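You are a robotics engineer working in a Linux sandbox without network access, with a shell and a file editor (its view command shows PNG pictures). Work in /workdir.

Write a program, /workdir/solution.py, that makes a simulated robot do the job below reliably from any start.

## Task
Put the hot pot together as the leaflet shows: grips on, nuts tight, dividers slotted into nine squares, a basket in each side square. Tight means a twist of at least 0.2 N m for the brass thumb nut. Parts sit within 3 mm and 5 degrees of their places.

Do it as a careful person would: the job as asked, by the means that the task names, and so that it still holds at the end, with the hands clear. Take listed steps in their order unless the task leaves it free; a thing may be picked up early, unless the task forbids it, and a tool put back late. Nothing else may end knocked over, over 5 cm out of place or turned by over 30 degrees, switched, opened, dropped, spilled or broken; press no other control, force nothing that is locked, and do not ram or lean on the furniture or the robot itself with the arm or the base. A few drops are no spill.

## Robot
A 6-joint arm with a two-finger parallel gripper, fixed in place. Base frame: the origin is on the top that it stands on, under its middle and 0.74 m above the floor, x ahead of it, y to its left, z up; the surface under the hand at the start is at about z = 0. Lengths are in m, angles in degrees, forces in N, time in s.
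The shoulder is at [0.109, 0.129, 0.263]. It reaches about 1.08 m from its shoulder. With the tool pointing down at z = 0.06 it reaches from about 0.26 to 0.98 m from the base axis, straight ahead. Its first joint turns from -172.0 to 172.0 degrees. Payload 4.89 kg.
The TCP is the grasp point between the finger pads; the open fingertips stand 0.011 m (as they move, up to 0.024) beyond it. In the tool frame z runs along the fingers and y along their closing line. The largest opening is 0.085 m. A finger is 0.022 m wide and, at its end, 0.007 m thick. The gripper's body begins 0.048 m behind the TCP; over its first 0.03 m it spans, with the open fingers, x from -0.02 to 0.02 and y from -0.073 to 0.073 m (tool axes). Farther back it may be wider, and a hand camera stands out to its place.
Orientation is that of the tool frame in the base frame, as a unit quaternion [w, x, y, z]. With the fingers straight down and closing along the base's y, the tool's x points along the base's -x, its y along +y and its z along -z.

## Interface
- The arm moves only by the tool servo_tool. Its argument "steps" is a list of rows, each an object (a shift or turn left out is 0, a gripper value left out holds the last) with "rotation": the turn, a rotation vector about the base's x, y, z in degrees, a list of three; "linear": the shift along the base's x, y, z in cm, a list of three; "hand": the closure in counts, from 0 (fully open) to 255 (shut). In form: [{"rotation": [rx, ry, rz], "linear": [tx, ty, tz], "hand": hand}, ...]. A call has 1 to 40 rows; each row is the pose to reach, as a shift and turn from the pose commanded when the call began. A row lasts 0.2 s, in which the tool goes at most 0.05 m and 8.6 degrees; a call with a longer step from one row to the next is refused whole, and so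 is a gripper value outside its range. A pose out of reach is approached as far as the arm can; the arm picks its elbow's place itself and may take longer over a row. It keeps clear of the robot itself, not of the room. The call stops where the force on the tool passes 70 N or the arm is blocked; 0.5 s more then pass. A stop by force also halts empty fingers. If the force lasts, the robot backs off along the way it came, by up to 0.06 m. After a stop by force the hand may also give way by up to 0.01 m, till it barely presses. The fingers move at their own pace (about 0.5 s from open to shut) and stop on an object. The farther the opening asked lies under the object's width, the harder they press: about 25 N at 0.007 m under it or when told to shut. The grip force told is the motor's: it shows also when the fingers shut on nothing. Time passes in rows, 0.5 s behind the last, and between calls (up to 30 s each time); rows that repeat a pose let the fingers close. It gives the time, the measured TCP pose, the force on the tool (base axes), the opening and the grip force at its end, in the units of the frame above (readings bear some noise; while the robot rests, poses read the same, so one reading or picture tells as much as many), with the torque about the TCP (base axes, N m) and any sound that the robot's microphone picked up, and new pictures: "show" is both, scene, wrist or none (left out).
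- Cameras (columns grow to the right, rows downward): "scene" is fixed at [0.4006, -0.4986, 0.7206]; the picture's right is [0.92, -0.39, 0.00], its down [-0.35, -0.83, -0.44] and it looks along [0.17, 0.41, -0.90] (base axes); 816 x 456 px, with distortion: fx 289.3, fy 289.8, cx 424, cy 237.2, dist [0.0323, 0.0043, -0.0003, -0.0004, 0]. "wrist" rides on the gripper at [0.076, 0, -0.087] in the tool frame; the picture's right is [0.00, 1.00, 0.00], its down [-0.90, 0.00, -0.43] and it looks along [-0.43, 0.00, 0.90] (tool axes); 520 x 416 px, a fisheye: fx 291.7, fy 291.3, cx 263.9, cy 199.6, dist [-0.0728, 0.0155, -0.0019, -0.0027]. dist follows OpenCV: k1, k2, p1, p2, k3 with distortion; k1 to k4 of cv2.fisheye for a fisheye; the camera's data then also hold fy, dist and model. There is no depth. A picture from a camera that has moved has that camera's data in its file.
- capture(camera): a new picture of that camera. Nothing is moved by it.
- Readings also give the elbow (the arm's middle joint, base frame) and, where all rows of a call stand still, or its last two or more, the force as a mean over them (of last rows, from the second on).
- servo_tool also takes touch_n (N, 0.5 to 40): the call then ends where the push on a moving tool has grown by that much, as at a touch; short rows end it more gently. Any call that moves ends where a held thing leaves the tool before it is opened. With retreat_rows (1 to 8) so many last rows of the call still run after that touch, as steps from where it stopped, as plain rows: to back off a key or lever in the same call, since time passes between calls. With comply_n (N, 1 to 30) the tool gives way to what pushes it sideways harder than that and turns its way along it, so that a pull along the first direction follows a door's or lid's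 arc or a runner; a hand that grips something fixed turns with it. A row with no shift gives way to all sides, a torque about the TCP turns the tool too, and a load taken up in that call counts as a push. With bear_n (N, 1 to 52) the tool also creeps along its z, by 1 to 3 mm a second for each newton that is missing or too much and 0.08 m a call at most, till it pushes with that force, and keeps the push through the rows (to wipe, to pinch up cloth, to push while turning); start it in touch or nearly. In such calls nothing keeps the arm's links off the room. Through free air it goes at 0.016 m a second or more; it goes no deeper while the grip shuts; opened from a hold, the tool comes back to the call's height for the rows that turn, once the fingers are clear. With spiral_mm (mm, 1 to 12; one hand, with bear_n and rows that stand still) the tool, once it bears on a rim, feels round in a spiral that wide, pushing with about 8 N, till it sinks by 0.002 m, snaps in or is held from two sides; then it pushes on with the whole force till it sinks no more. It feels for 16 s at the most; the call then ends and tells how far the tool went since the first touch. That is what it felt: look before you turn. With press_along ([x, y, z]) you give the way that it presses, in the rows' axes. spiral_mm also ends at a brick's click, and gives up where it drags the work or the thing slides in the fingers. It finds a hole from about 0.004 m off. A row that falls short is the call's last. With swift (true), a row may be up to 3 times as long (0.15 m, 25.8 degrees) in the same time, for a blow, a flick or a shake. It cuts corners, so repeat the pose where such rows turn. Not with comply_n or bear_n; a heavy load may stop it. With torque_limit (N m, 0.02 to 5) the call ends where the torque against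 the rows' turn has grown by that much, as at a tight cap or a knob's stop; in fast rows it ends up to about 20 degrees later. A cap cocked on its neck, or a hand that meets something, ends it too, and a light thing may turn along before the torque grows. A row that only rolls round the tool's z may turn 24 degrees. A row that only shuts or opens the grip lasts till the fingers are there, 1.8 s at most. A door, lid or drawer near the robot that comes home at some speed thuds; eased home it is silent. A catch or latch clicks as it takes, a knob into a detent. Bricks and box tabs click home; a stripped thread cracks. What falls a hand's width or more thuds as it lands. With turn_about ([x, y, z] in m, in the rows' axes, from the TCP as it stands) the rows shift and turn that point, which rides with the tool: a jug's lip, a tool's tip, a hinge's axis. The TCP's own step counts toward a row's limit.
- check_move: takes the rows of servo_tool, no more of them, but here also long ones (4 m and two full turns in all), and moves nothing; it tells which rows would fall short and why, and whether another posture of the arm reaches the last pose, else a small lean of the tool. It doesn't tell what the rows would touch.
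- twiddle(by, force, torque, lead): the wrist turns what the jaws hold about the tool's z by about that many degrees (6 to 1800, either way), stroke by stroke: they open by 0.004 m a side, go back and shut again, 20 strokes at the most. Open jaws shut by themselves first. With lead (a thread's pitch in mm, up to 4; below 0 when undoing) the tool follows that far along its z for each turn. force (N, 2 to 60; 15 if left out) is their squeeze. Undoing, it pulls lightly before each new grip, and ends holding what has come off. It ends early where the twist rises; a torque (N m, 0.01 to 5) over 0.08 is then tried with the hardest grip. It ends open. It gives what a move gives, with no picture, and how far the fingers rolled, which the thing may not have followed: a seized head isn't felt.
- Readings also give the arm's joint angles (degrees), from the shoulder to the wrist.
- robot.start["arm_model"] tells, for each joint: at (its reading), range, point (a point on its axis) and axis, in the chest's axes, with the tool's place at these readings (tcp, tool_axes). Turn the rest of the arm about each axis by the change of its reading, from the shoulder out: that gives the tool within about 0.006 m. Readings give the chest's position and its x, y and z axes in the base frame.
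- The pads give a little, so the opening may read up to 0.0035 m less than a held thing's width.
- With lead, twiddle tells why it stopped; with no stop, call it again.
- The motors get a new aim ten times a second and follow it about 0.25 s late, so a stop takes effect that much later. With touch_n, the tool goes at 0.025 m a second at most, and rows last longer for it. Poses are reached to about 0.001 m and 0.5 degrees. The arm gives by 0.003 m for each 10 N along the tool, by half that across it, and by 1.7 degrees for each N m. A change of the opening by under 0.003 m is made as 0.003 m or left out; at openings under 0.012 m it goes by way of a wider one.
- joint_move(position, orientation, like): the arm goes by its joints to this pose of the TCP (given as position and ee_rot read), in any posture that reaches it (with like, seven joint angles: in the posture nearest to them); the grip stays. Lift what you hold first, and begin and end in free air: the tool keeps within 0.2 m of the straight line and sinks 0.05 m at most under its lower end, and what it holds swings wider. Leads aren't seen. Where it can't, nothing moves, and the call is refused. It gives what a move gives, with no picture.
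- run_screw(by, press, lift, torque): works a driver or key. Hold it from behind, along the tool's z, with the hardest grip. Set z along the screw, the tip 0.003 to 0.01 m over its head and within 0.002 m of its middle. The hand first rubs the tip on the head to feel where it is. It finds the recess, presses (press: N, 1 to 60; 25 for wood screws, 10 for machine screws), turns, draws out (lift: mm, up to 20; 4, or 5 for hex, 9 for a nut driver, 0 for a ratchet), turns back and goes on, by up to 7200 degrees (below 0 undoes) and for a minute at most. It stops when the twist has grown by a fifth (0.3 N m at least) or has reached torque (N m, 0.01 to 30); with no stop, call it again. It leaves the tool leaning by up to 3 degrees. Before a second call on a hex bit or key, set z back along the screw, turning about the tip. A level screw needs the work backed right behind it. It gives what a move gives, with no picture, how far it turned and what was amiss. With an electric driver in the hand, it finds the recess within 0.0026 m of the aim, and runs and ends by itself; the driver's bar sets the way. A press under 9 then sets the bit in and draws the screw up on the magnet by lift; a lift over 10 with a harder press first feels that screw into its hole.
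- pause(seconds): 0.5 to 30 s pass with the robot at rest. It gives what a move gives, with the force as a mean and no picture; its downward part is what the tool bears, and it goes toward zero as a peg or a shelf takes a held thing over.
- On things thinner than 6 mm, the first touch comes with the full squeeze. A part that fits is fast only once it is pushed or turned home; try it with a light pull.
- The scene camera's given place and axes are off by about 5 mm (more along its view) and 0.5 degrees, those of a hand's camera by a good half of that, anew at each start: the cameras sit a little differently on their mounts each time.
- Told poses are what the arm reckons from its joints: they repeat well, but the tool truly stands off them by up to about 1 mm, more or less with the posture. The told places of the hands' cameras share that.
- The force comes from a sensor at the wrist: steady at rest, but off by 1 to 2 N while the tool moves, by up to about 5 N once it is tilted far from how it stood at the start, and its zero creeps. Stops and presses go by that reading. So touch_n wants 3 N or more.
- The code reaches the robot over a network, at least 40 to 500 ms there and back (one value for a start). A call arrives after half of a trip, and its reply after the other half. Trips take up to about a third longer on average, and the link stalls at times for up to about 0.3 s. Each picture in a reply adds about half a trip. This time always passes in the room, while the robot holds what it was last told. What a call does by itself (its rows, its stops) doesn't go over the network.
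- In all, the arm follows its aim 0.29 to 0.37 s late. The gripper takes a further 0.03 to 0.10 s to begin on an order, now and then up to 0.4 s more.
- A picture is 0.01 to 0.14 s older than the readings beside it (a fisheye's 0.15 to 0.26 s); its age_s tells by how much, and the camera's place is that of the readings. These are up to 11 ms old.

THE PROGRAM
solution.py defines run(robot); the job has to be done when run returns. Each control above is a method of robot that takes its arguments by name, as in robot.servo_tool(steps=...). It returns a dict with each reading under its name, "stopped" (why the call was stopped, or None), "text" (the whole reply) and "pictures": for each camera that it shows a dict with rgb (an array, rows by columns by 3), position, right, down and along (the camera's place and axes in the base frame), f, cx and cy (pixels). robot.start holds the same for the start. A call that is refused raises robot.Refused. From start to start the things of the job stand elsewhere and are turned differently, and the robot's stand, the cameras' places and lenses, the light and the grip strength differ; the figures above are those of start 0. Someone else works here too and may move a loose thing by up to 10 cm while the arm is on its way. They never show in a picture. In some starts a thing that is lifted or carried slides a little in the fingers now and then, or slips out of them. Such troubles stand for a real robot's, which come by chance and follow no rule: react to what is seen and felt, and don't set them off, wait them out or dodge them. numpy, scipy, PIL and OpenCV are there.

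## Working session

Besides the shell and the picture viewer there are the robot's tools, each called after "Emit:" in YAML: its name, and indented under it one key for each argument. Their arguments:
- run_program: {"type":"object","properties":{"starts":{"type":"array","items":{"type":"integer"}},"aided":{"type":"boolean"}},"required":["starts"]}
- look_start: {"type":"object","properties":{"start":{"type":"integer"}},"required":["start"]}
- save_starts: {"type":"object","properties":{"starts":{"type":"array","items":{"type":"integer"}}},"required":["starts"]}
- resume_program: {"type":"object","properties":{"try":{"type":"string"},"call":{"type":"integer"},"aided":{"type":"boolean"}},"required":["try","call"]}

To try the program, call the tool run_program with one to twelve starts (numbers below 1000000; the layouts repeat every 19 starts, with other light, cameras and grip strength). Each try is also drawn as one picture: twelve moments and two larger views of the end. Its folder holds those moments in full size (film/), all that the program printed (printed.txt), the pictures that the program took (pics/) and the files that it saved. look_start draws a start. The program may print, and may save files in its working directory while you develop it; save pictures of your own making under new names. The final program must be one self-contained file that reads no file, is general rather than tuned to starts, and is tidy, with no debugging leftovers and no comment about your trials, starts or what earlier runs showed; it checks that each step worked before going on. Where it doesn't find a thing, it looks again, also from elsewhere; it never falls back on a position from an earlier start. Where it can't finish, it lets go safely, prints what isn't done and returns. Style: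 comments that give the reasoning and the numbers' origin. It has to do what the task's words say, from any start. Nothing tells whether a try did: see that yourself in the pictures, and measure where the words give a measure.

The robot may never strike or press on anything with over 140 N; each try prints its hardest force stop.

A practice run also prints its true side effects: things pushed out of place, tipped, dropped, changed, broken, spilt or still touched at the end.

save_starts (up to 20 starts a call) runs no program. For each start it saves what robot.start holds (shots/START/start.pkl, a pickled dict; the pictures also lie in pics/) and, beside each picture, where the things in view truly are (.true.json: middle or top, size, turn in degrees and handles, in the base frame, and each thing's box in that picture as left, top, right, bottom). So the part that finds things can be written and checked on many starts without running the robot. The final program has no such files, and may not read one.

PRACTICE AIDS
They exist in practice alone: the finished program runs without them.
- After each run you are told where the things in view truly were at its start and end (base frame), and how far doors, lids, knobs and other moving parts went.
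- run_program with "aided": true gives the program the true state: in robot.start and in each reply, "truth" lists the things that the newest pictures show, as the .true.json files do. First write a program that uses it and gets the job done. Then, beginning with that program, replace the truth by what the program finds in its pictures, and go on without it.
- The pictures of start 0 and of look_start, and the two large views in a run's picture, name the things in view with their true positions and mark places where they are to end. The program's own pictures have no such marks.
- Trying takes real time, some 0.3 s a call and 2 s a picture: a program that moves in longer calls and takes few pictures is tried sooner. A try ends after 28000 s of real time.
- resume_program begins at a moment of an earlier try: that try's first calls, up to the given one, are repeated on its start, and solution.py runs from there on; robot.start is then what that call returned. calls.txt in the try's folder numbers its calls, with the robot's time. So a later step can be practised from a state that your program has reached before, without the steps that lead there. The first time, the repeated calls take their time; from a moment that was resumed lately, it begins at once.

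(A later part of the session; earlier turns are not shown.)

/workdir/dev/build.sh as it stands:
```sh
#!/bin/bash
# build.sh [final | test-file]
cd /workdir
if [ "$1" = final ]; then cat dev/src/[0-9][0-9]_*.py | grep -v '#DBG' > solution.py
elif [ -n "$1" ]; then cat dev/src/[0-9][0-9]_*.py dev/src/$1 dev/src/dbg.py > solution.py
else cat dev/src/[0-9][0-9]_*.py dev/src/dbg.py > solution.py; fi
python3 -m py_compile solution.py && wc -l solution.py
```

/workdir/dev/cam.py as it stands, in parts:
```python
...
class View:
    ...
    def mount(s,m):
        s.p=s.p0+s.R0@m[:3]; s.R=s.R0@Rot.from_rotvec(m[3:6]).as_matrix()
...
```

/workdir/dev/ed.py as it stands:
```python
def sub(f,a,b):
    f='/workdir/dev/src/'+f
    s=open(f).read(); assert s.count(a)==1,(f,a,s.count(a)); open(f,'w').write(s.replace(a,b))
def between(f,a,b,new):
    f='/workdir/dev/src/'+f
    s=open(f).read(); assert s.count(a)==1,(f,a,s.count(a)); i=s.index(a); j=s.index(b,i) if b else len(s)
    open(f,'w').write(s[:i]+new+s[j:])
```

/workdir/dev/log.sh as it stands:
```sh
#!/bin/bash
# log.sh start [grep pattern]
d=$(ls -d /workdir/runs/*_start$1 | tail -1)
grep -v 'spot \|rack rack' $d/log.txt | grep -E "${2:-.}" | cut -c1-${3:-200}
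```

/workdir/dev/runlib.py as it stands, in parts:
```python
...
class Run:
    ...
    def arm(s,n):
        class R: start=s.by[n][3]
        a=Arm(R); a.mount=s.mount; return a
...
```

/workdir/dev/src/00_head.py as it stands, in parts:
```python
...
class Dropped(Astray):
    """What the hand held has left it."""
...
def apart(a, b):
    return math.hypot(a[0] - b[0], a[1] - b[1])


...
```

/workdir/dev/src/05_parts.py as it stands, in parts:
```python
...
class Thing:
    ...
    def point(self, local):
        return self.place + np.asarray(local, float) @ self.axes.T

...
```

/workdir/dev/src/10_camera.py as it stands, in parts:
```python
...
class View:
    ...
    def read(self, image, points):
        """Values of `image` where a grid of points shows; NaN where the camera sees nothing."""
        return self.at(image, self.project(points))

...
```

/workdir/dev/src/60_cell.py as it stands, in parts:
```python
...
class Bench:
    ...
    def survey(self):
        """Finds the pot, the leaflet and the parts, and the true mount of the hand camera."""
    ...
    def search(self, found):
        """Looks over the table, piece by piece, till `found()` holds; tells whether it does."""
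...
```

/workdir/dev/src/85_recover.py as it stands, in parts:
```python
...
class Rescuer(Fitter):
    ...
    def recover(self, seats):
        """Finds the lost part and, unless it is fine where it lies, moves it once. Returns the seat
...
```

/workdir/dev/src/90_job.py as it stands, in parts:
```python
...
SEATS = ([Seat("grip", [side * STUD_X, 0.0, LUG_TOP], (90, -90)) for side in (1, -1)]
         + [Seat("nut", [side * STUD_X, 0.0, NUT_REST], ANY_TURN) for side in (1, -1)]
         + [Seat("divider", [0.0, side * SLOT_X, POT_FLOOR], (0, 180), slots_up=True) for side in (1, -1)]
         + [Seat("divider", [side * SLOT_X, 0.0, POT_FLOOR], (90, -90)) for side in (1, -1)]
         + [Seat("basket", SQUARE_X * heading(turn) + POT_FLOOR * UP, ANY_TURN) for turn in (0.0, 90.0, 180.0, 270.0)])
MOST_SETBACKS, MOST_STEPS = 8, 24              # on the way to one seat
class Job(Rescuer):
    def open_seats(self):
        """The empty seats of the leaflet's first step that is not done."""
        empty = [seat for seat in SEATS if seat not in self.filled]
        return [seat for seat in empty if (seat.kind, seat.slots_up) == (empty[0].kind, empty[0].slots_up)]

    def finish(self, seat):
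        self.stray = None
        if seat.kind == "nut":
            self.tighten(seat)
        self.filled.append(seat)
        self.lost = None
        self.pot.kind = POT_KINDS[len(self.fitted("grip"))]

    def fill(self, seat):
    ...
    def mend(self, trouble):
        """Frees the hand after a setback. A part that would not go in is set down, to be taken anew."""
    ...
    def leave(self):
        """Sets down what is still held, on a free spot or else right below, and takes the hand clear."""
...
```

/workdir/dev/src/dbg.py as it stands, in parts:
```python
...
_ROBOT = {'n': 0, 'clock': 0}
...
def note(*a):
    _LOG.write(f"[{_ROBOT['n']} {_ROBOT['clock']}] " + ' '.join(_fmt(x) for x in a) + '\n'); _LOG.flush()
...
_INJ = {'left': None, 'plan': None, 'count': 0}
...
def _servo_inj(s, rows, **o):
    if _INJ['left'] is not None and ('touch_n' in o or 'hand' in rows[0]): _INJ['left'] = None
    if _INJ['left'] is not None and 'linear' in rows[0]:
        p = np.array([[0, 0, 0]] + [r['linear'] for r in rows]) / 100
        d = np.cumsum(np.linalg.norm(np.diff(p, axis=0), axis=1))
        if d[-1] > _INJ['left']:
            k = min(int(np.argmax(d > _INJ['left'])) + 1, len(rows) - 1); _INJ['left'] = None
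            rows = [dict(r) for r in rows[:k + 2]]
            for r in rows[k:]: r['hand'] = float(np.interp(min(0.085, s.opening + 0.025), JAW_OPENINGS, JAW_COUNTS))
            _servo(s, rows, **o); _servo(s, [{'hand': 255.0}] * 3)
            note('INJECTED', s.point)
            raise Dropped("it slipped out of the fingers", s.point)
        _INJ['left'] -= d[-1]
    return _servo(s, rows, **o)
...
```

```bash
cd /workdir; sed -n '/\[37[0-9] /,/\[492 /p' runs/041_start66/log.txt | grep -v 'spot \|rack rack' | cut -c1-200; dev/log.sh 16 'TROUBLE|spiral|aside|lowered|STOP|pot|anew|set down' 200 | sed -n '25,120p'
```

```text
[374 1145.2] hover basket[670.3,-477.1,0.0 yaw -150.02 tilt 0.0,-0.0] 0.8939 [-0.4386  0.1356  0.0267]
[380 1156.6] shut 0.0152 0.0155 45.1 [   0.67   -0.48    0.11 -149.98   -0.08   -0.14] (-0.6 1.2 2.8)
[380 1156.6] grasp basket[670.3,-477.1,0.0 yaw 0.00 tilt 0.0,0.0] 210 0
[381 1157.6] load basket 0 [ 0.0442 -0.2208 -0.0022] -0.001467 0.9459
[384 1164.5] pot pot with two grips[530.1,-151.3,0.0 yaw -220.09 tilt -0.0,0.0] 0.9811 [ 0.5713 -0.5143  0.0363]
[389 1178.7]   STOP servo_tool stopped in row 38: touch (0.4748 -0.103 0.1097) (-0.8 1 1.3) 0.0155
[389 1178.7] lowered 0.1037 (-0.8 1 1.3)
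[389 1178.7] aside 0.7437
[392 1182.9] pot pot with two grips[530.1,-150.9,0.1 yaw -220.12 tilt -0.0,0.0] 0.9737 [-0.0368  0.4161  0.1078]
[392 1182.9] sits basket 0.9444 [ 1.2863 -1.0058  0.0151]
[392 1182.9] == basket False None
[398 1196.1] pot pot with two grips[529.3,-151.0,0.0 yaw -220.00 tilt 0.0,0.0] 0.947 [-0.8058 -0.0416  0.0415]
[403 1205.8] hover basket[814.8,-458.6,0.0 yaw 75.00 tilt 0.0,-0.0] 0.7273 [0.0484 0.5828 0.0235]
[409 1217.1] shut 0.0152 0.016 44.2 [ 0.81 -0.46  0.11 74.73 -0.16  0.02] (-1 0.4 1.7)
[409 1217.1] grasp basket[814.8,-458.6,0.0 yaw 0.00 tilt 0.0,0.0] 75 0
[410 1218.2] load basket 0 [ 0.2788  0.4503 -0.0016] -0.003166 0.8684
[413 1224.9] pot pot with two grips[529.6,-150.5,0.1 yaw -220.52 tilt 0.0,0.0] 0.7222 [0.3323 0.5113 0.0748]
[418 1239.1]   STOP servo_tool stopped in row 38: touch (0.4827 -0.2057 0.1094) (-0.7 0.9 1.6) 0.016
[418 1239.1] lowered 0.3017 (-0.7 0.9 1.6)
[418 1239.1] aside 0.7188
[421 1243.3] pot pot with two grips[529.6,-150.8,0.1 yaw -220.59 tilt 0.0,0.0] 0.7237 [-0.0307 -0.3334  0.0728]
[421 1243.3] sits basket 1 [0.3594 1.4123 0.0118]
[421 1243.3] == basket False None
[427 1256.5] pot pot with two grips[529.6,-150.9,0.1 yaw -220.18 tilt 0.0,-0.0] 1.003 [ 0.0689 -0.1635  0.1019]
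[432 1265.8] hover basket[739.1,-397.5,0.0 yaw -104.98 tilt -0.0,-0.0] 0.9015 [ 0.4084 -0.3139  0.0326]
[438 1277.1] shut 0.0152 0.016 44.9 [   0.74   -0.4     0.11 -104.95    0.16   -0.02] (-0.4 0.2 0.9)
[438 1277.1] grasp basket[739.1,-397.5,0.0 yaw 0.00 tilt 0.0,0.0] 255 0
[439 1278.2] load basket 0 [-0.3417  0.438  -0.006 ] 0.002674 0.8933
[442 1284.1] pot pot with two grips[529.2,-150.8,-0.0 yaw -220.17 tilt -0.0,0.0] 1 [-0.4358  0.154  -0.0134]
[447 1298.3]   STOP servo_tool stopped in row 39: touch (0.5863 -0.1966 0.1102) (-0.9 0.7 1.4) 0.016
[447 1298.3] lowered 0.1045 (-0.9 0.7 1.4)
[447 1298.3] aside 0.6068
[450 1302.5] pot pot with two grips[529.5,-150.9,0.1 yaw -220.08 tilt 0.0,0.0] 1 [ 0.2965 -0.1521  0.1074]
[450 1302.5] sits basket 1 [ 0.6555 -0.6276  0.03  ]
[450 1302.5] == basket False None
[456 1315.6] pot pot with two grips[529.5,-151.0,0.1 yaw -220.19 tilt 0.0,0.0] 1 [ 0.021  -0.0326  0.054 ]
[461 1325.1] hover basket[972.3,-350.1,0.1 yaw -225.04 tilt 0.0,-0.0] 0.9016 [-0.425   1.1561  0.059 ]
[467 1336.5] shut 0.0152 0.0155 45.2 [  0.97  -0.35   0.1  134.92 -29.76  -0.34] (-3.8 1.9 1)
[467 1336.5] grasp basket[972.3,-350.1,0.0 yaw 0.00 tilt 0.0,0.0] 135 -30
[468 1337.5] load basket 0 [ 0.6864 -0.2322  0.3948] 0.00108 0.7755
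[471 1344.6] pot pot with two grips[528.8,-151.2,-0.0 yaw -220.04 tilt 0.0,-0.0] 0.9733 [-0.7186 -0.227  -0.0135]
[476 1358.8]   STOP servo_tool stopped in row 38: touch (0.5713 -0.0902 0.1083) (-3.4 1.8 1.5) 0.0155
[476 1358.8] lowered 0.8277 (-3.4 1.8 1.5)
[476 1358.8] aside 0.4209
[479 1363.0] pot pot with two grips[528.6,-151.5,0.0 yaw -219.87 tilt 0.0,0.0] 0.9744 [-0.2304 -0.3273  0.0073]
[479 1363.0] sits basket 1 [ 0.3178  0.8744 -0.0015]
[479 1363.0] == inspect False None
[487 1386.5] pot pot with two grips[529.5,-151.1,0.1 yaw -220.13 tilt 0.0,0.0] 1 [0.9579 0.4784 0.1086]
[489 1389.6] pot pot with two grips[529.7,-150.9,0.1 yaw -220.22 tilt -0.0,-0.0] 1 [0.1843 0.1516 0.142 ]
[489 1389.6] sits basket 1 [ 0.6579 -0.8186 -0.0008]
[491 1392.7] pot pot with two grips[529.9,-150.6,0.1 yaw -220.14 tilt -0.0,-0.0] 0.8926 [0.1578 0.3207 0.0592]
[491 1392.7] sits basket 1 [-0.36  2.21 -0.  ]
[491 1392.7] TROUBLE a basket has left its place
[491 1392.7] == basket True None
[491 1392.7] == basket False [ 0.4821 -0.2072  0.099 ]
[494 1397.0] pot pot with two grips[529.6,-150.8,0.0 yaw -220.17 tilt 0.0,-0.0] 1 [-0.2555 -0.2022  0.043 ]
[503 1420.0] body basket[485.0,-209.3,6.1 yaw -210.02 tilt -2.6,1.1] 2.836 4 ((20 3) (70 176) (141 83) (134 87) (153 46) (132 53))
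[503 1420.0] near ((basket[485.0,-209.3,6.1 yaw -210.02 tilt -2.6,1.1] 0.9844))
[512 1444.1] body basket[483.2,-209.3,4.3 yaw -239.08 tilt -2.3,0.8] 2.392 4 ((-9 3) (62 178) (147 87) (124 93) (-13 2) (-6 3))
[512 1444.1] near ((basket[483.2,-209.3,4.3 yaw -239.08 tilt -2.3,0.8] 0.9688))
[512 1444.1] located basket[483.2,-209.3,4.3 yaw -239.08 tilt -2.3,0.8] 2.392
[514 1448.5] pot pot with two grips[529.9,-150.6,-0.1 yaw -220.06 tilt -0.0,0.0] 0.8908 [ 0.3176  0.1629 -0.0509]
[514 1448.5] sits basket 1 [-0.17  1.9  -0.  ]
[514 1448.5] == inspect False None
[520 1461.3] pot pot with two grips[529.6,-150.9,0.1 yaw -220.17 tilt 0.0,0.0] 1.004 [-0.3184 -0.2991  0.0841]
[522 1464.4] pot pot with two grips[529.9,-150.9,0.0 yaw -220.14 tilt 0.0,-0.0] 1 [ 0.3006 -0.0231  0.0443]
[522 1464.4] sits basket 1 [ 0.4471 -0.8246  0.0037]
[524 1467.6] pot pot with two grips[529.7,-150.6,0.0 yaw -220.34 tilt 0.0,-0.0] 0.984 [-0.2335  0.3608  0.0243]
[524 1467.6] sits basket 1 [ 0.2498 -0.4825  0.0063]
[526 1470.7] pot pot with two grips[529.3,-151.2,0.0 yaw -219.97 tilt -0.0,0.0] 0.9624 [-0.355  -0.6467  0.0408]
[526 1470.7] sits basket 1 [-0.3835  0.4879  0.0069]
[528 1473.9] pot pot with two grips[529.9,-150.8,0.1 yaw -220.17 tilt 0.0,-0.0] 0.9541 [0.5805 0.3826 0.1293]
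[528 1473.9] sits basket 1 [-0.37  2.29  0.  ]
[528 1473.9] TROUBLE a basket has left its place
[528 1473.9] == basket True None
[528 1473.9] == basket False [ 0.482  -0.2077  0.099 ]
[531 1478.2] pot pot with two grips[529.7,-150.8,0.0 yaw -220.19 tilt 0.0,-0.0] 1 [-0.2578  0.0213  0.0343]
[540 1502.4] body basket[482.9,-210.7,6.1 yaw 45.04 tilt -2.1,-2.3] 3.154 4 ((8 3) (34 176) (107 115) (157 82) (136 53) (126 51))
[540 1502.4] near ((basket[482.9,-210.7,6.1 yaw 45.04 tilt -2.1,-2.3] 1))
[548 1521.2] body basket[484.3,-210.4,4.4 yaw -194.25 tilt -1.9,2.6] 3.247 4 ((-12 3) (46 177) (120 87) (147 86) (-21 3) (152 39))
[548 1521.2] near ((basket[484.3,-210.4,4.4 yaw -194.25 tilt -1.9,2.6] 0.9844))
[548 1521.2] located basket[484.3,-210.4,4.4 yaw -194.25 tilt -1.9,2.6] 3.247
[550 1525.7] pot pot with two grips[529.8,-150.8,-0.0 yaw -220.21 tilt 0.0,0.0] 0.9236 [ 0.1391  0.0111 -0.0247]
[550 1525.7] sits basket 1 [-0.06  1.66 -0.  ]
[550 1525.7] == inspect False None
[556 1538.5] pot pot with two grips[529.6,-150.8,0.2 yaw -220.09 tilt 0.0,-0.0] 1 [-0.1424 -0.0289  0.2112]
[558 1541.6] pot pot with two grips[530.1,-150.9,0.2 yaw -220.05 tilt -0.0,-0.0] 1.008 [ 0.4506 -0.0409  0.1727]
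[558 1541.6] sits basket 1 [ 0.7869 -0.6464 -0.0008]
[560 1544.8] pot pot with two grips[529.6,-150.6,0.0 yaw -220.23 tilt 0.0,0.0] 0.9908 [-0.5292  0.2367  0.0436]
[560 1544.8] sits basket 1 [ 0.3746 -0.3967 -0.0018]
[562 1547.9] pot pot with two grips[529.5,-151.1,0.1 yaw -220.18 tilt 0.0,0.0] 1.007 [-0.0805 -0.449   0.1087]
[562 1547.9] sits basket 1 [-0.3829  0.741  -0.0015]
[564 1551.2] pot pot with two grips[530.2,-150.4,-0.1 yaw -220.34 tilt 0.0,0.0] 0.8476 [ 0.7108  0.7065 -0.0514]
[564 1551.2] sits basket 1 [-0.11  2.02 -0.  ]
[564 1551.2] cpu 36.69
[199 607.5] pot pot with two grips[206.7,554.7,-0.1 yaw 9.31 tilt -0.0,0.0] 1 [ 1.3689 -0.4121 -0.0535]
[204 616.1]   STOP servo_tool stopped in row 9: touch (0.06 0.5311 0.113) (-0.4 -0.1 0.4) 0.0259
[204 616.1] lowered 6.302 (-0.4 -0.1 0.4)
[205 617.3]   STOP servo_tool stopped in row 3: touch (0.0599 0.5311 0.113) (-0.5 0.1 0.6) 0.0259
[205 617.3] lowered 6.302 (-0.5 0.1 0.6)
[206 621.2]   STOP servo_tool stopped in row 5: it sank and bears again, or is held from two sides (0.0613 0.5306 0.1066) (-0.1 0.9 1.2) 0.0259
[206 621.2] spiral [ 0.5828 -0.9572 -0.0979] [ 0.5137 -0.3251 -0.255 ]
[208 624.1]   STOP servo_tool stopped in row 3: touch (0.0613 0.5306 0.1066) (-0.4 -0.1 0) 0.0259
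[208 624.1] lowered -0.09793 (-0.4 -0.1 0)
[208 624.1] aside 1.081
[223 793.3]   STOP twiddle the twist at the wrist rose to the torque asked for (0.0609 0.5299 0.1015) (0.1 0.6 -0.6) 0.0397
[228 833.5]   STOP servo_tool stopped in row 21: touch (0.0586 0.5299 0.1095) (-0.4 0.3 0.3) 0
[228 833.5] lowered -0.4396 (-0.4 0.3 0.3)
[235 849.2] pot pot with two grips[205.0,554.2,0.0 yaw 9.77 tilt -0.0,-0.0] 0.9885 [-0.3228 -0.9425  0.018 ]
[267 926.1] pot pot with two grips[204.5,554.4,0.2 yaw 9.73 tilt 0.0,-0.0] 0.9732 [-0.5178  0.1626  0.2045]
[272 936.0]   STOP servo_tool stopped in row 15: touch (0.2023 0.5906 0.1166) (-0.7 0.3 -2) 0.0019
[272 936.0] lowered 55.69 (-0.7 0.3 -2)
[273 937.7]   STOP servo_tool stopped in row 5: touch (0.2021 0.5902 0.1117) (-0.9 0.6 -1.9) 0.0019
[273 937.7] lowered 50.79 (-0.9 0.6 -1.9)
[274 940.8]   STOP servo_tool stopped in row 12: touch (0.2021 0.5906 0.0922) (-0.8 0 0.3) 0.0019
[274 940.8] lowered 31.29 (-0.8 0 0.3)
[277 946.0] pot pot with two grips[204.8,554.5,-0.0 yaw 9.69 tilt -0.0,0.0] 1 [ 0.3113  0.1049 -0.0188]
[279 949.6] pot pot with two grips[204.7,554.6,0.3 yaw 9.69 tilt 0.0,-0.0] 0.9823 [-0.1533  0.1404  0.2569]
[284 961.6]   STOP servo_tool stopped in row 26: touch (0.2018 0.5918 0.0925) (-0.7 0 0.2) 0.0019
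[284 961.6] lowered 31.59 (-0.7 0 0.2)
[285 962.8]   STOP servo_tool stopped in row 3: touch (0.2018 0.5918 0.0925) (-0.6 -0.4 0.6) 0.0019
[285 962.8] lowered 31.59 (-0.6 -0.4 0.6)
[286 983.2] spiral [-1.38 -0.96 -2.01] [-3.77 -4.39  0.11]
[288 986.0]   STOP servo_tool stopped in row 3: touch (0.2002 0.59 0.0589) (-0.4 0 0.6) 0.0019
[288 986.0] lowered -2.009 (-0.4 0 0.6)
[288 986.0] aside 7.835
[291 991.4] pot pot with two grips[202.9,560.3,0.1 yaw 9.52 tilt -0.0,-0.0] 1 [-1.77  5.65  0.06]
[293 995.0] pot pot with two grips[202.5,560.3,0.2 yaw 9.42 tilt 0.0,-0.0] 1.009 [-0.4223  0.0555  0.2461]
[298 1005.4]   STOP servo_tool stopped in row 17: touch (0.2009 0.5966 0.1103) (-1 0.3 -1.6) 0.0019
[298 1005.4] lowered 49.39 (-1 0.3 -1.6)
[299 1007.6]   STOP servo_tool stopped in row 8: touch (0.2014 0.5968 0.1) (0 0 -0.6) 0.0019
[299 1007.6] lowered 39.09 (0 0 -0.6)
[300 1009.0]   STOP servo_tool stopped in row 3: touch (0.2014 0.5968 0.0999) (0 -0.1 -0.9) 0.0019
[300 1009.0] lowered 38.99 (0 -0.1 -0.9)
[301 1020.8]   STOP servo_tool stopped in row 5: it sank and bears again, or is held from two sides (0.2006 0.5947 0.0581) (0.1 0 0.6) 0.0019
[301 1020.8] spiral [ 0.84 -1.88 -2.81] [-2.1  -7.04  0.73]
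[303 1023.6]   STOP servo_tool stopped in row 4: touch (0.2007 0.5947 0.0582) (-0.5 -0.1 0) 0.0019
[303 1023.6] lowered -2.709 (-0.5 -0.1 0)
[303 1023.6] aside 5.404
[304 1025.6] TROUBLE the divider does not go into its place
[310 1040.7]   STOP servo_tool stopped in row 15: touch (0.5535 0.1276 0.0533) (-0.4 0.7 0.8) 0.0019
[310 1040.7] lowered -3.609 (-0.4 0.7 0.8)
[310 1040.7] set down [  0.55   0.13   0.05 -59.98 -19.78  -0.42] -3.609
[318 1052.1] anew 1.875 0.9658
[321 1060.0] pot pot with two grips[203.4,563.6,0.2 yaw 8.75 tilt 0.0,-0.0] 1 [0.95 3.27 0.18]
[323 1063.8] pot pot with two grips[203.4,563.5,0.0 yaw 8.72 tilt -0.0,0.0] 1 [0.99 3.22 0.01]
[325 1067.6] pot pot with two grips[203.3,563.7,0.2 yaw 8.58 tilt 0.0,-0.0] 0.982 [-0.1821  0.114   0.2237]
[330 1082.2]   STOP servo_tool stopped in row 38: touch (0.2038 0.601 0.0608) (-0.9 -0.2 0.7) 0.0019
[330 1082.2] lowered -0.2086 (-0.9 -0.2 0.7)
[330 1082.2] aside 0.9401
[335 1094.5]   STOP servo_tool stopped in row 22: touch (0.1978 0.5966 0.0854) (-0.3 -0.5 0.9) 0
[335 1094.5] lowered -0.5396 (-0.3 -0.5 0.9)
[342 1109.5] pot pot with two grips[203.4,563.7,-0.1 yaw 8.65 tilt -0.0,0.0] 0.9971 [ 0.0885  0.0234 -0.0542]
[357 1140.8] pot pot with two grips[203.7,563.5,0.2 yaw 8.50 tilt -0.0,0.0] 0.9823 [ 0.3873 -0.1942  0.2171]
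[362 1155.4]   STOP servo_tool stopped in row 39: touch (0.2032 0.5272 0.0613) (-0.3 -0.4 -0.2) 0.0019
[362 1155.4] lowered 0.1156 (-0.3 -0.4 -0.2)
[362 1155.4] aside 0.2191
[367 1167.6]   STOP servo_tool stopped in row 22: touch (0.2079 0.5319 0.0855) (-0.6 -0.3 1.1) 0
[367 1167.6] lowered -0.4396 (-0.6 -0.3 1.1)
[374 1182.8] pot pot with two grips[203.4,563.5,-0.0 yaw 8.60 tilt -0.0,0.0] 0.9914 [-0.37    0.0074 -0.0119]
[389 1214.8] pot pot with two grips[203.3,563.8,0.1 yaw 8.68 tilt -0.0,-0.0] 0.9913 [-0.096   0.3265  0.1372]
[394 1229.4]   STOP servo_tool stopped in row 39: touch (0.2386 0.5656 0.0614) (0 0 0.4) 0.0019
[394 1229.4] lowered -0.01272 (0 0 0.4)
[394 1229.4] aside 0.322
[399 1241.4]   STOP servo_tool stopped in row 21: touch (0.2352 0.5689 0.0856) (0 -0.4 0.5) 0
[399 1241.4] lowered -0.3396 (0 -0.4 0.5)
[406 1256.6] pot pot with two grips[203.5,563.6,-0.0 yaw 8.67 tilt -0.0,-0.0] 0.9684 [ 0.1751 -0.2243 -0.0485]
[423 1299.2] pot pot with two grips[203.5,563.3,0.0 yaw 8.69 tilt 0.0,0.0] 0.9826 [ 0.071  -0.2793  0.0493]
[428 1313.9]   STOP servo_tool stopped in row 39: touch (0.1658 0.563 0.0609) (-1.2 -0.9 0.1) 0.0019
[428 1313.9] lowered -0.4964 (-1.2 -0.9 0.1)
[428 1313.9] aside 1.412
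[433 1325.9]   STOP servo_tool stopped in row 21: touch (0.1707 0.5587 0.0853) (-0.2 -0.5 1.2) 0
[433 1325.9] lowered -0.6396 (-0.2 -0.5 1.2)
[440 1341.1] pot pot with two grips[203.6,563.6,0.0 yaw 8.70 tilt -0.0,-0.0] 1 [0.1254 0.2518 0.0268]
[455 1369.5] pot pot with two grips[203.2,563.5,-0.0 yaw 8.89 tilt -0.0,-0.0] 0.9655 [-0.4545 -0.0794 -0.0415]
[460 1384.2]   STOP servo_tool stopped in row 39: touch (0.2758 0.5742 0.1089) (-0.3 -0.3 0.6) 0.016
[460 1384.2] lowered -0.3957 (-0.3 -0.3 0.6)
[460 1384.2] aside 0.5083
[463 1388.7] pot pot with two grips[203.2,563.6,-0.1 yaw 8.76 tilt -0.0,-0.0] 0.9262 [-0.0148  0.064  -0.1131]
[469 1402.3] pot pot with two grips[203.5,563.5,-0.1 yaw 8.77 tilt -0.0,-0.0] 0.9914 [ 0.3431 -0.0268 -0.1126]
[484 1430.4] pot pot with two grips[203.5,563.2,0.0 yaw 8.76 tilt -0.0,0.0] 1 [-0.019  -0.3473  0.0159]
[489 1445.1]   STOP servo_tool stopped in row 39: touch (0.1907 0.638 0.1087) (-0.9 -0.8 -0.3) 0.016
[489 1445.1] lowered -0.4991 (-0.9 -0.8 -0.3)
[489 1445.1] aside 0.5384
[492 1449.5] pot pot with two grips[203.6,563.2,-0.0 yaw 8.67 tilt -0.0,-0.0] 1 [ 0.0548 -0.017  -0.0388]
[498 1463.1] pot pot with two grips[203.5,563.4,-0.2 yaw 8.66 tilt -0.0,-0.0] 0.9971 [-0.0718  0.2646 -0.1941]
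[513 1492.3] pot pot with two grips[203.7,564.0,0.1 yaw 8.54 tilt 0.0,0.0] 0.9405 [0.2298 0.5677 0.0962]
[518 1506.9]   STOP servo_tool stopped in row 38: touch (0.133 0.5517 0.1083) (-0.7 -0.1 0.3) 0.0157
[518 1506.9] lowered -0.2163 (-0.7 -0.1 0.3)
[518 1506.9] aside 0.3825
[521 1511.3] pot pot with two grips[203.6,563.6,0.2 yaw 8.52 tilt 0.0,0.0] 0.9506 [-0.1332 -0.3671  0.1524]
```

```bash
cd /workdir; python3 - <<'E'
import glob,re,numpy as np
offs=[]
for d in sorted(glob.glob('runs/0*_start*')):
    n=int(d[5:8])
    if n in range(25,41) or n in (13,14,15,16,17): continue
    try: L=open(d+'/log.txt').read().split('\n')
    except: continue
    kind=None; ev=[]
    for l in L:
        m=re.search(r'\] grasp (\w+)\[',l)
        if m: kind=m.group(1)
        if 'left the tool' in l: ev.append(kind+'@'+l.split()[0][1:]+' z'+l.split('left the tool')[1].split(')')[0].split()[-1])
        if 'INJECTED' in l: ev.append('inj')
        if 'SLID' in l: ev.append('slid')
        if 'which is no' in l: ev.append('miss:'+l.split()[-1])
        m=re.search(r'sits basket (\S+) \[\s*(\S+)\s+(\S+)',l)
        if m and n>=18: offs.append(np.hypot(float(m.group(2)),float(m.group(3))))
    if n>=8: print(d[5:],ev[:6],end='; ')
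offs=np.array(offs); print('\n',len(offs),np.percentile(offs,[50,75,90,95,99,100]))
E
```

```text
012_start39 []; 012_start42 []; 012_start45 []; 012_start50 []; 012_start53 []; 012_start54 []; 012_start56 []; 018_start1 ['slid', 'slid', 'slid', 'slid', 'slid', 'slid']; 018_start10 ['slid', 'slid', 'nut@114 z0.1857', 'nut@114 zone']; 018_start11 ['slid']; 018_start12 []; 018_start13 []; 018_start2 ['slid', 'slid', 'slid', 'slid', 'slid', 'slid']; 018_start4 ['slid', 'slid']; 018_start5 ['slid']; 018_start6 ['slid', 'slid', 'slid', 'slid']; 018_start7 ['slid', 'basket@271 z0.2041', 'basket@271 zone']; 018_start8 ['slid', 'slid', 'slid', 'slid', 'slid', 'slid']; 018_start9 ['divider@292 z0.1712', 'divider@292 zone']; 019_start13 []; 019_start14 []; 019_start15 ['miss:grip']; 019_start16 []; 019_start17 ['slid', 'miss:grip']; 019_start18 ['slid']; 020_start13 ['slid', 'slid']; 020_start14 []; 020_start18 []; 020_start38 ['nut@101 z0.161']; 020_start40 ['slid', 'nut@149 z0.1605']; 020_start41 []; 021_start41 ['inj', 'inj', 'inj', 'inj']; 021_start43 ['inj', 'inj', 'inj', 'inj', 'inj', 'inj']; 021_start44 ['inj', 'inj', 'inj', 'basket@185 z0.2411', 'inj', 'inj']; 021_start46 ['inj', 'basket@116 z0.2118', 'inj', 'inj', 'inj']; 021_start47 ['inj', 'basket@78 z0.215', 'basket@103 z0.2419', 'inj', 'inj']; 021_start48 ['inj', 'inj', 'inj', 'inj', 'inj']; 021_start49 ['inj', 'inj', 'inj', 'miss:grip', 'inj']; 021_start51 ['inj', 'inj', 'inj', 'inj']; 021_start52 ['divider@108 z0.1886', 'inj', 'inj', 'inj', 'inj', 'inj']; 021_start55 ['inj', 'inj', 'inj', 'inj', 'inj', 'inj']; 022_start38 ['slid', 'miss:nut', 'basket@349 z0.2135']; 022_start40 ['miss:nut']; 022_start7 ['slid', 'grip@73 z0.1245']; 022_start9 ['slid', 'divider@205 z0.1714', 'basket@419 z0.2136']; 023_start16 []; 023_start38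 ['miss:grip', 'slid', 'nut@185 z0.1237']; 024_start57 []; 024_start58 []; 024_start59 []; 024_start60 ['miss:nut']; 024_start61 ['slid', 'nut@143 z0.1632']; 024_start62 ['divider@274 z0.1897', 'miss:divider', 'miss:divider', 'miss:divider']; 024_start63 []; 024_start64 []; 024_start65 []; 024_start66 []; 041_start16 ['miss:nut']; 041_start38 []; 041_start57 []; 041_start61 []; 041_start62 ['nut@105 z0.1614']; 041_start66 ['miss:nut']; 
 159 [0.87458562 1.26807243 1.73089467 2.0247058  2.85989756 4.62200173]
```

```bash
cd /workdir/dev; cat > src/t7.py <<'E'

PLAN = {'grip': 1, 'nut': 4, 'divider': 0.0, 'basket': 0.0}
def cycle(j, drops, finish, rng):
    """drops: how often to drop the part for the next seat; finish: really put it in at the end"""
    stage = len(j.filled); left = [drops]; trouble = None; steps = setbacks = 0; t0 = None
    def plan(kind):
        if not left[0]: return None
        left[0] -= 1
        seat = j.open_seats()[0]
        return rng.uniform(0.06, 0.13 + apart(j.arm.point, j.pot.point(seat.place)))
    def done(how):
        nonlocal t0, steps, setbacks
        if t0 is not None: print('RESULT', seats[0].kind, how, 'call', t0[0], 'steps', steps, 'setbacks', setbacks, 'time %.0f' % (_ROBOT['clock'] - t0[1])); note('RESULT', how)
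        t0 = None; steps = setbacks = 0
    while len(j.filled) == stage:
        seats = j.open_seats(); steps += 1
        if steps > MOST_STEPS or setbacks > 5:
            done('FAILED'); j.leave(); j.lost = j.stray = None; return False
        note('==', seats[0].kind, bool(trouble), j.lost)
        try:
            if trouble: j.mend(trouble)
            elif j.lost is None:
                if not finish and not left[0]: done('ok'); return True
                _INJ['plan'] = plan
                try: j.fill(seats[0])
                finally: _INJ['plan'] = _INJ['left'] = None
            elif seat := j.recover(seats): j.finish(seat)
            trouble = None
        except Trouble as s:
            note('TROUBLE', s); trouble = s; setbacks += 1
            if isinstance(s, Dropped):
                j.held = None
                if getattr(s, 'injected', False): done('ok'); t0 = (_ROBOT['n'], _ROBOT['clock'])
    done('ok'); return True

def run(robot):
    j = Job(robot); j.survey()
    rng = np.random.default_rng(int(abs(j.arm.mount[0]) * 1e9))
    for kind, seats in (('grip', SEATS[:2]), ('nut', SEATS[2:4])):
        if PLAN[kind]: cycle(j, PLAN[kind], False, rng)
        j.filled += [s for s in seats if s not in j.filled]
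    if PLAN['divider'] or PLAN['basket']:
        for seat in SEATS[4:12 if PLAN['basket'] else 8]:
            if not cycle(j, int(rng.random() < PLAN[seat.kind]), True, rng): break
E
python3 - <<'E'
from ed import *
sub('dbg.py','''            raise Dropped("it slipped out of the fingers", s.point)
''','''            e = Dropped("it slipped out of the fingers", s.point); e.injected = True
            raise e
''')
E
./build.sh t7.py; cat runlib.py
```

```text
2564 solution.py
exec(open('/workdir/dev/lib.py').read())
def mount_of(run):
    l=[x for x in open(f'/workdir/runs/{run}/log.txt') if 'calib' in x][0]
    a=re.findall(r'\[([-\d. e]+)\]',l.split('calib')[1]); m=np.array(a[0].split(),float)*1e-3; r=np.radians(np.array(a[1].split(),float)); return np.r_[m,r]
class Run:
    def __init__(s,run):
        if not os.path.isdir(f'/workdir/runs/{run}'): run=os.path.basename(sorted(glob.glob(f'/workdir/runs/*_start{run}'))[-1])
        s.run=run; s.calls=pickle.load(open(f'/workdir/runs/{run}/calls.pkl','rb')); s.by={c[0]:c for c in s.calls}
        try: s.mount=mount_of(run)
        except Exception: s.mount=np.zeros(6)
        ns=[c[0] for c in s.calls if 'wrist' in (c[3].get('pictures') or {})]
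        at={tuple(np.round(json.load(open(p[:-4]+".json"))["position"],5))+(round(json.load(open(p[:-4]+".json")).get("age_s",0),3),):p for p in pics(run)}
        key=lambda d:tuple(np.round(d["position"],5))+(round(d.get("age_s",0),3),)
        s.png=dict(zip(ns,pics(run)[1:])) if len(pics(run))==len(ns)+1 else {n:at[key(s.by[n][3]["pictures"]["wrist"])] for n in ns if key(s.by[n][3]["pictures"]["wrist"]) in at}
    def arm(s,n):
        class R: start=s.by[n][3]
        a=Arm(R); a.mount=s.mount; return a
    def view(s,n): return view_of(s.png[n],s.by[n][3]['opening'],s.mount)
    def img(s,n):
        im=cv2.imread(s.png[n]); cv2.putText(im,str(n),(230,410),0,0.7,(0,255,255),2); return im
    def truth(s,n,name=''): return [(t['name'],t['centre'],t['yaw'],t['tilt']) for t in s.by[n][3].get('truth',[]) if name in t['name']]
    def show(s,ns,cols=3):
        tile([s.img(n) for n in ns if n in s.png],cols)
    def last(s,k,upto=10**9): return [n for n in s.png if n<=upto][-k:]
def drawfit(r,n,t,S=2,reach=3,box=(0,0,520,330)):
    v=r.view(n); x0,y0,w,h=box
    im=cv2.resize(r.img(n)[y0:y0+h,x0:x0+w],None,fx=S,fy=S,interpolation=cv2.INTER_CUBIC)
    pts,edges,nor,_=trace(v,t,reach)
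    f=lambda u:tuple(np.round(((u-[x0,y0]+.5)*S-.5)*16).astype(int))
    for u in v.project(t.point(OUTLINES[t.kind][0]((v.place-t.place)@t.axes)[:,0])): cv2.circle(im,f(u),12,(255,255,0),-1,cv2.LINE_AA,4)
    miss=((v.project(t.point(pts))-edges)*nor).sum(1)
    for u,m in zip(edges,miss): cv2.circle(im,f(u),24,(0,0,255) if abs(m)<1 else (255,0,255),-1,cv2.LINE_AA,4)
    return im
```

Emit:
run_program:
  starts: [1,2,4,5,6,8]
  aided: true

```text
start 1: the program ran to its end; ended at 896 s after 349 calls; force stops 0; side effects: none; picture: runs/042_start1/film.png
truly, at the start (base frame, m): 
truly, at the end (base frame, m):

start 2: the program ran to its end; ended at 729 s after 306 calls; force stops 0; side effects: none; picture: runs/042_start2/film.png
truly, at the start (base frame, m): hot pot middle [0.506, -0.242, 0.042], turned 139.0 degrees; divider middle [0.414, 0.172, 0.039], turned 9.0 degrees; divider middle [0.42, 0.133, 0.039], turned 9.0 degrees; divider middle [0.426, 0.093, 0.039], turned 9.0 degrees; divider middle [0.433, 0.054, 0.039], turned 9.0 degrees; dipping basket middle [0.929, -0.562, 0.055], turned 63.0 degrees; dipping basket middle [0.742, -0.217, 0.055], turned 68.0 degrees; dipping basket middle [1.034, -0.293, 0.055], turned 139.0 degrees; dipping basket middle [0.709, -0.469, 0.055], turned -64.0 degrees; wooden grip middle [0.924, -0.305, 0.007], turned -98.0 degrees; wooden grip middle [0.71, -0.337, 0.007], turned 121.0 degrees; brass thumb nut middle [0.799, -0.408, 0.007], turned -180.0 degrees; brass thumb nut middle [0.819, -0.478, 0.007], turned 134.0 degrees; divider rack middle [0.423, 0.113, 0.014], turned -81.0 degrees
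truly, at the end (base frame, m): hot pot middle [0.506, -0.242, 0.042], turned 139.0 degrees; divider middle [0.414, 0.172, 0.039], turned 9.0 degrees; divider middle [0.42, 0.133, 0.039], turned 9.0 degrees; divider middle [0.426, 0.093, 0.039], turned 9.0 degrees; divider middle [0.433, 0.054, 0.039], turned 9.0 degrees; dipping basket middle [0.929, -0.562, 0.055], turned 63.0 degrees; dipping basket middle [0.742, -0.217, 0.055], turned 68.0 degrees; dipping basket middle [1.034, -0.293, 0.055], turned 139.0 degrees; dipping basket middle [0.709, -0.469, 0.055], turned -64.0 degrees; wooden grip middle [0.924, -0.305, 0.007], turned -98.0 degrees; wooden grip middle [0.456, -0.472, 0.007], turned 110.0 degrees; brass thumb nut middle [0.577, -0.033, 0.007], turned -31.0 degrees; brass thumb nut middle [0.744, -0.406, 0.007], turned 134.0 degrees; divider rack middle [0.423, 0.113, 0.014], turned -81.0 degrees; leaflet middle [0.871, -0.036, 0.133], turned -45.0 degrees

start 4: the program ran to its end; ended at 480 s after 193 calls; force stops 0; side effects: none; picture: runs/042_start4/film.png
truly, at the start (base frame, m): 
truly, at the end (base frame, m):

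start 5: the program ran to its end; ended at 541 s after 201 calls; force stops 0; side effects: none; picture: runs/042_start5/film.png
truly, at the start (base frame, m): hot pot middle [0.541, -0.202, 0.042], turned 27.0 degrees; divider middle [0.344, 0.094, 0.039], turned 50.0 degrees; divider middle [0.374, 0.068, 0.039], turned 50.0 degrees; divider middle [0.404, 0.042, 0.039], turned 50.0 degrees; divider middle [0.435, 0.016, 0.039], turned 50.0 degrees; dipping basket middle [0.643, -0.389, 0.055], turned 133.0 degrees; dipping basket middle [0.871, -0.219, 0.055], turned -169.0 degrees; dipping basket middle [0.549, -0.556, 0.055], turned 23.0 degrees; dipping basket middle [0.671, -0.493, 0.055], turned -6.0 degrees; wooden grip middle [0.893, -0.333, 0.007], turned -90.0 degrees; wooden grip middle [0.773, -0.312, 0.007], turned 123.0 degrees; brass thumb nut middle [0.791, -0.522, 0.007], turned -145.0 degrees; brass thumb nut middle [0.692, -0.338, 0.007], turned 13.0 degrees
truly, at the end (base frame, m):

start 6: the program ran to its end; ended at 938 s after 383 calls; force stops 0; side effects: none; picture: runs/042_start6/film.png
truly, at the start (base frame, m): hot pot middle [0.318, -0.536, 0.042], turned -78.0 degrees; divider middle [0.298, -0.181, 0.039], turned 19.0 degrees; divider middle [0.311, -0.218, 0.039], turned 19.0 degrees; divider middle [0.325, -0.256, 0.039], turned 19.0 degrees; divider middle [0.338, -0.294, 0.039], turned 19.0 degrees; dipping basket middle [0.09, -0.549, 0.055], turned -34.0 degrees; dipping basket middle [0.328, -0.817, 0.055], turned -67.0 degrees; dipping basket middle [0.28, -0.935, 0.055], turned -144.0 degrees; dipping basket middle [0.4, -0.945, 0.055], turned 0.0 degrees; wooden grip middle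 [0.105, -0.729, 0.007], turned 89.0 degrees; wooden grip middle [0.474, -0.826, 0.007], turned 64.0 degrees; brass thumb nut middle [0.206, -0.965, 0.007], turned -5.0 degrees; brass thumb nut middle [0.036, -0.797, 0.007], turned 76.0 degrees
truly, at the end (base frame, m): hot pot middle [0.318, -0.536, 0.042], turned -78.0 degrees; divider middle [0.298, -0.181, 0.039], turned 19.0 degrees; divider middle [0.311, -0.218, 0.039], turned 19.0 degrees; divider middle [0.325, -0.256, 0.039], turned 19.0 degrees; divider middle [0.338, -0.294, 0.039], turned 19.0 degrees; dipping basket middle [0.09, -0.549, 0.055], turned -34.0 degrees; dipping basket middle [0.328, -0.817, 0.055], turned -67.0 degrees; dipping basket middle [0.28, -0.935, 0.055], turned -144.0 degrees; dipping basket middle [0.4, -0.945, 0.055], turned 0.0 degrees; wooden grip middle [0.568, -0.207, 0.007], turned -50.0 degrees; wooden grip middle [0.474, -0.826, 0.007], turned 64.0 degrees; brass thumb nut middle [0.206, -0.965, 0.007], turned -5.0 degrees; brass thumb nut middle [0.565, -0.051, 0.007], turned -110.0 degrees; divider rack middle [0.318, -0.237, 0.014], turned -71.0 degrees

start 8: the program ran to its end; ended at 750 s after 290 calls; force stops 0; side effects: none; picture: runs/042_start8/film.png
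truly, at the start (base frame, m): hot pot middle [0.515, -0.179, 0.042], turned 40.0 degrees; divider middle [0.358, 0.134, 0.039], turned 52.0 degrees; divider middle [0.389, 0.109, 0.039], turned 52.0 degrees; divider middle [0.421, 0.085, 0.039], turned 52.0 degrees; divider middle [0.452, 0.06, 0.039], turned 52.0 degrees; dipping basket middle [0.715, -0.346, 0.055], turned -134.0 degrees; dipping basket middle [0.803, -0.453, 0.055], turned -124.0 degrees; dipping basket middle [0.575, -0.417, 0.055], turned -144.0 degrees; dipping basket middle [0.915, -0.454, 0.055], turned 145.0 degrees; wooden grip middle [0.747, -0.244, 0.007], turned -55.0 degrees; wooden grip middle [0.863, -0.352, 0.007], turned 44.0 degrees; brass thumb nut middle [0.902, -0.294, 0.007], turned -161.0 degrees; brass thumb nut middle [0.802, -0.168, 0.007], turned -60.0 degrees
truly, at the end (base frame, m): hot pot middle [0.515, -0.179, 0.042], turned 40.0 degrees; divider middle [0.358, 0.134, 0.039], turned 52.0 degrees; divider middle [0.389, 0.109, 0.039], turned 52.0 degrees; divider middle [0.421, 0.085, 0.039], turned 52.0 degrees; divider middle [0.454, 0.059, 0.039], turned 52.0 degrees; dipping basket middle [0.715, -0.346, 0.055], turned -134.0 degrees; dipping basket middle [0.803, -0.453, 0.055], turned -124.0 degrees; dipping basket middle [0.575, -0.417, 0.055], turned -144.0 degrees; dipping basket middle [0.915, -0.454, 0.055], turned 145.0 degrees; wooden grip middle [0.712, -0.189, 0.007], turned -25.0 degrees; wooden grip middle [0.863, -0.352, 0.007], turned 44.0 degrees; brass thumb nut middle [0.51, 0.113, 0.012], turned 163.0 degrees; brass thumb nut middle [0.772, -0.112, 0.007], turned -54.0 degrees; divider rack middle [0.405, 0.097, 0.014], turned -38.0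 degrees; leaflet middle [0.824, 0.025, 0.133], turned -45.0 degrees
```

```bash
cd /workdir; for s in 1 2 4 5 6 8; do echo "-- $s"; cat runs/042_start$s/printed.txt; grep -E 'TROUBLE|located|INJECTED|stage' runs/042_start$s/log.txt | grep -v 'slipped out' | cut -c1-130; done
```

```text
-- 1
[68 174.8] located grip[341.2,-597.0,4.7 yaw -202.31 tilt -1.0,-0.1] 0.9904
[68 174.8] stage 0 17 6
[101 257.2] located grip[340.5,-596.0,4.8 yaw -202.54 tilt -0.4,-2.2] 2.282
[101 257.2] stage 0 16 5
[136 349.3] located grip[549.4,-100.7,-0.1 yaw -229.96 tilt -0.0,0.2] 0.2341
[177 446.3] located nut[227.1,-676.9,13.6 yaw -73.89 tilt -0.1,-57.2] 92.98
[177 446.3] stage 0 167 5
[212 533.7] located nut[475.3,-149.7,13.4 yaw -179.47 tilt -0.0,-57.3] 90.85
[212 533.7] stage 0 401 6
[246 629.8] located nut[532.3,-45.3,13.6 yaw -104.52 tilt -0.0,-57.2] 93.85
[246 629.8] stage 0 149 6
[278 716.2] located nut[468.8,-164.0,-0.4 yaw -225.00 tilt -0.0,0.0] 3.35e-05
[320 821.0] located nut[502.9,-475.0,15.0 yaw -29.92 tilt -3.6,2.7] 175.5
[320 821.0] TROUBLE the hand cannot get at the nut where it lies
[333 853.4] located nut[503.7,-475.3,15.0 yaw -149.98 tilt 0.7,-3.0] 176.9
[333 853.4] TROUBLE the hand cannot get at the nut where it lies
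[347 889.9] located nut[503.3,-475.0,14.8 yaw -179.98 tilt 1.7,-1.7] 177.7
[347 889.9] TROUBLE the hand cannot get at the nut where it lies
-- 2
[67 157.4] located grip[555.8,-237.1,4.5 yaw 39.79 tilt -0.1,-1.8] 1.778
[67 157.4] stage 0 39 6
[101 237.0] located grip[456.8,-472.3,-0.4 yaw 20.08 tilt 0.0,0.1] 0.1381
[143 335.3] located nut[745.1,-405.7,-0.6 yaw -210.00 tilt 0.0,-0.0] 2.11e-05
[185 435.9] located nut[734.1,-360.3,-0.7 yaw 0.00 tilt 0.0,0.0] 1.097e-05
[227 534.9] located nut[544.0,-232.3,3.4 yaw 75.00 tilt -0.0,0.0] 0.0001169
[227 534.9] stage 0 283 6
[262 622.0] located nut[576.7,-32.0,-0.8 yaw 75.00 tilt 0.0,0.0] 1.909e-06
[306 728.6] located nut[577.0,-33.3,-0.7 yaw 30.00 tilt -0.0,-0.0] 0
-- 4
[67 165.3] located grip[320.9,-531.8,4.7 yaw -211.64 tilt -0.5,-1.2] 1.345
[67 165.3] stage 0 65 6
[100 242.4] located grip[442.9,-345.6,-0.3 yaw -200.00 tilt -0.0,0.1] 0.118
[143 341.9] located nut[321.5,-369.2,73.2 yaw -30.01 tilt 0.8,1.3] 178.5
[143 341.9] TROUBLE the hand cannot get at the nut where it lies
[155 374.0] located nut[321.5,-369.3,73.3 yaw -134.98 tilt 1.5,-1.5] 177.9
[155 374.0] TROUBLE the hand cannot get at the nut where it lies
[167 405.7] located nut[321.6,-368.5,55.4 yaw -225.05 tilt 2.3,-2.3] 3.315
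[167 405.7] TROUBLE the hand cannot get at the nut where it lies
[179 437.6] located nut[321.5,-369.5,73.2 yaw -180.00 tilt 0.0,-4.0] 176
[179 437.6] TROUBLE the hand cannot get at the nut where it lies
[193 480.0] located nut[321.6,-369.3,73.7 yaw -30.01 tilt 0.7,1.4] 178.5
[193 480.0] TROUBLE the hand cannot get at the nut where it lies
-- 5
[68 179.8] located grip[752.4,-180.2,-0.1 yaw 6.77 tilt 0.0,0.5] 0.4707
[110 289.7] located nut[788.0,-519.0,0.0 yaw 30.01 tilt 1.0,0.8] 1.297
[154 404.3] located nut[672.5,-51.1,14.3 yaw -149.99 tilt 0.9,-1.3] 178.5
[154 404.3] TROUBLE the hand cannot get at the nut where it lies
[169 447.4] located nut[672.0,-50.7,14.7 yaw -120.03 tilt 1.5,2.5] 177.1
[169 447.4] TROUBLE the hand cannot get at the nut where it lies
[185 495.3] located nut[672.3,-50.6,14.6 yaw -45.02 tilt -1.5,-1.2] 178.1
[185 495.3] TROUBLE the hand cannot get at the nut where it lies
[199 535.4] located nut[672.0,-50.8,14.8 yaw -29.96 tilt -2.6,1.8] 176.9
[199 535.4] TROUBLE the hand cannot get at the nut where it lies
-- 6
[67 159.4] located grip[264.3,-510.5,4.7 yaw 4.84 tilt -0.1,2.4] 2.448
[67 159.4] stage 0 25 6
[102 244.9] located grip[568.2,-206.5,-0.2 yaw 39.96 tilt 0.0,0.2] 0.2363
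[145 353.0] located nut[35.2,-795.0,0.5 yaw -269.99 tilt 0.8,1.2] 1.462
[189 458.4] located nut[148.1,-585.0,14.9 yaw -165.00 tilt -0.1,3.3] 176.7
[189 458.4] stage 1 35 6
[224 546.8] located nut[577.5,-61.6,12.9 yaw -12.86 tilt -0.1,-57.3] 91.37
[224 546.8] stage 0 346 6
[258 627.1] located nut[567.5,-68.1,-0.2 yaw 45.00 tilt -0.1,0.7] 0.7203
[302 738.1] located nut[416.1,-314.6,-0.2 yaw 15.00 tilt -0.8,0.2] 0.8056
[343 830.5] located nut[494.6,-280.0,14.8 yaw -164.99 tilt -2.9,0.6] 177.1
[343 830.5] stage 1 198 6
[383 937.7] located nut[564.9,-51.5,-0.2 yaw 0.00 tilt -0.0,-0.0] 8.409e-06
-- 8
[67 167.7] located grip[711.7,-188.1,-0.2 yaw 64.89 tilt -0.0,-0.9] 0.9095
[86 210.2] TROUBLE the jaws shut to 0.0 mm, which is no nut
[110 274.8] located nut[771.8,-111.2,-0.3 yaw 60.00 tilt 0.0,0.0] 8.091e-05
[152 383.2] located nut[852.6,-244.7,-0.5 yaw -0.00 tilt 0.0,-0.0] 4.518e-06
[193 486.8] located nut[847.4,-246.3,-0.3 yaw 45.00 tilt -0.0,0.0] 4.83e-06
[245 617.2] located nut[504.8,111.1,7.5 yaw -250.58 tilt -2.8,44.7] 51.46
[245 617.2] stage 0 247 6
[249 630.4] TROUBLE the hand met something on its way down
[284 733.6] located nut[518.4,113.4,18.8 yaw -90.59 tilt 0.3,-46.3] 126.1
[284 733.6] stage 1 244 7
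[287 744.4] TROUBLE the hand met something on its way down
```

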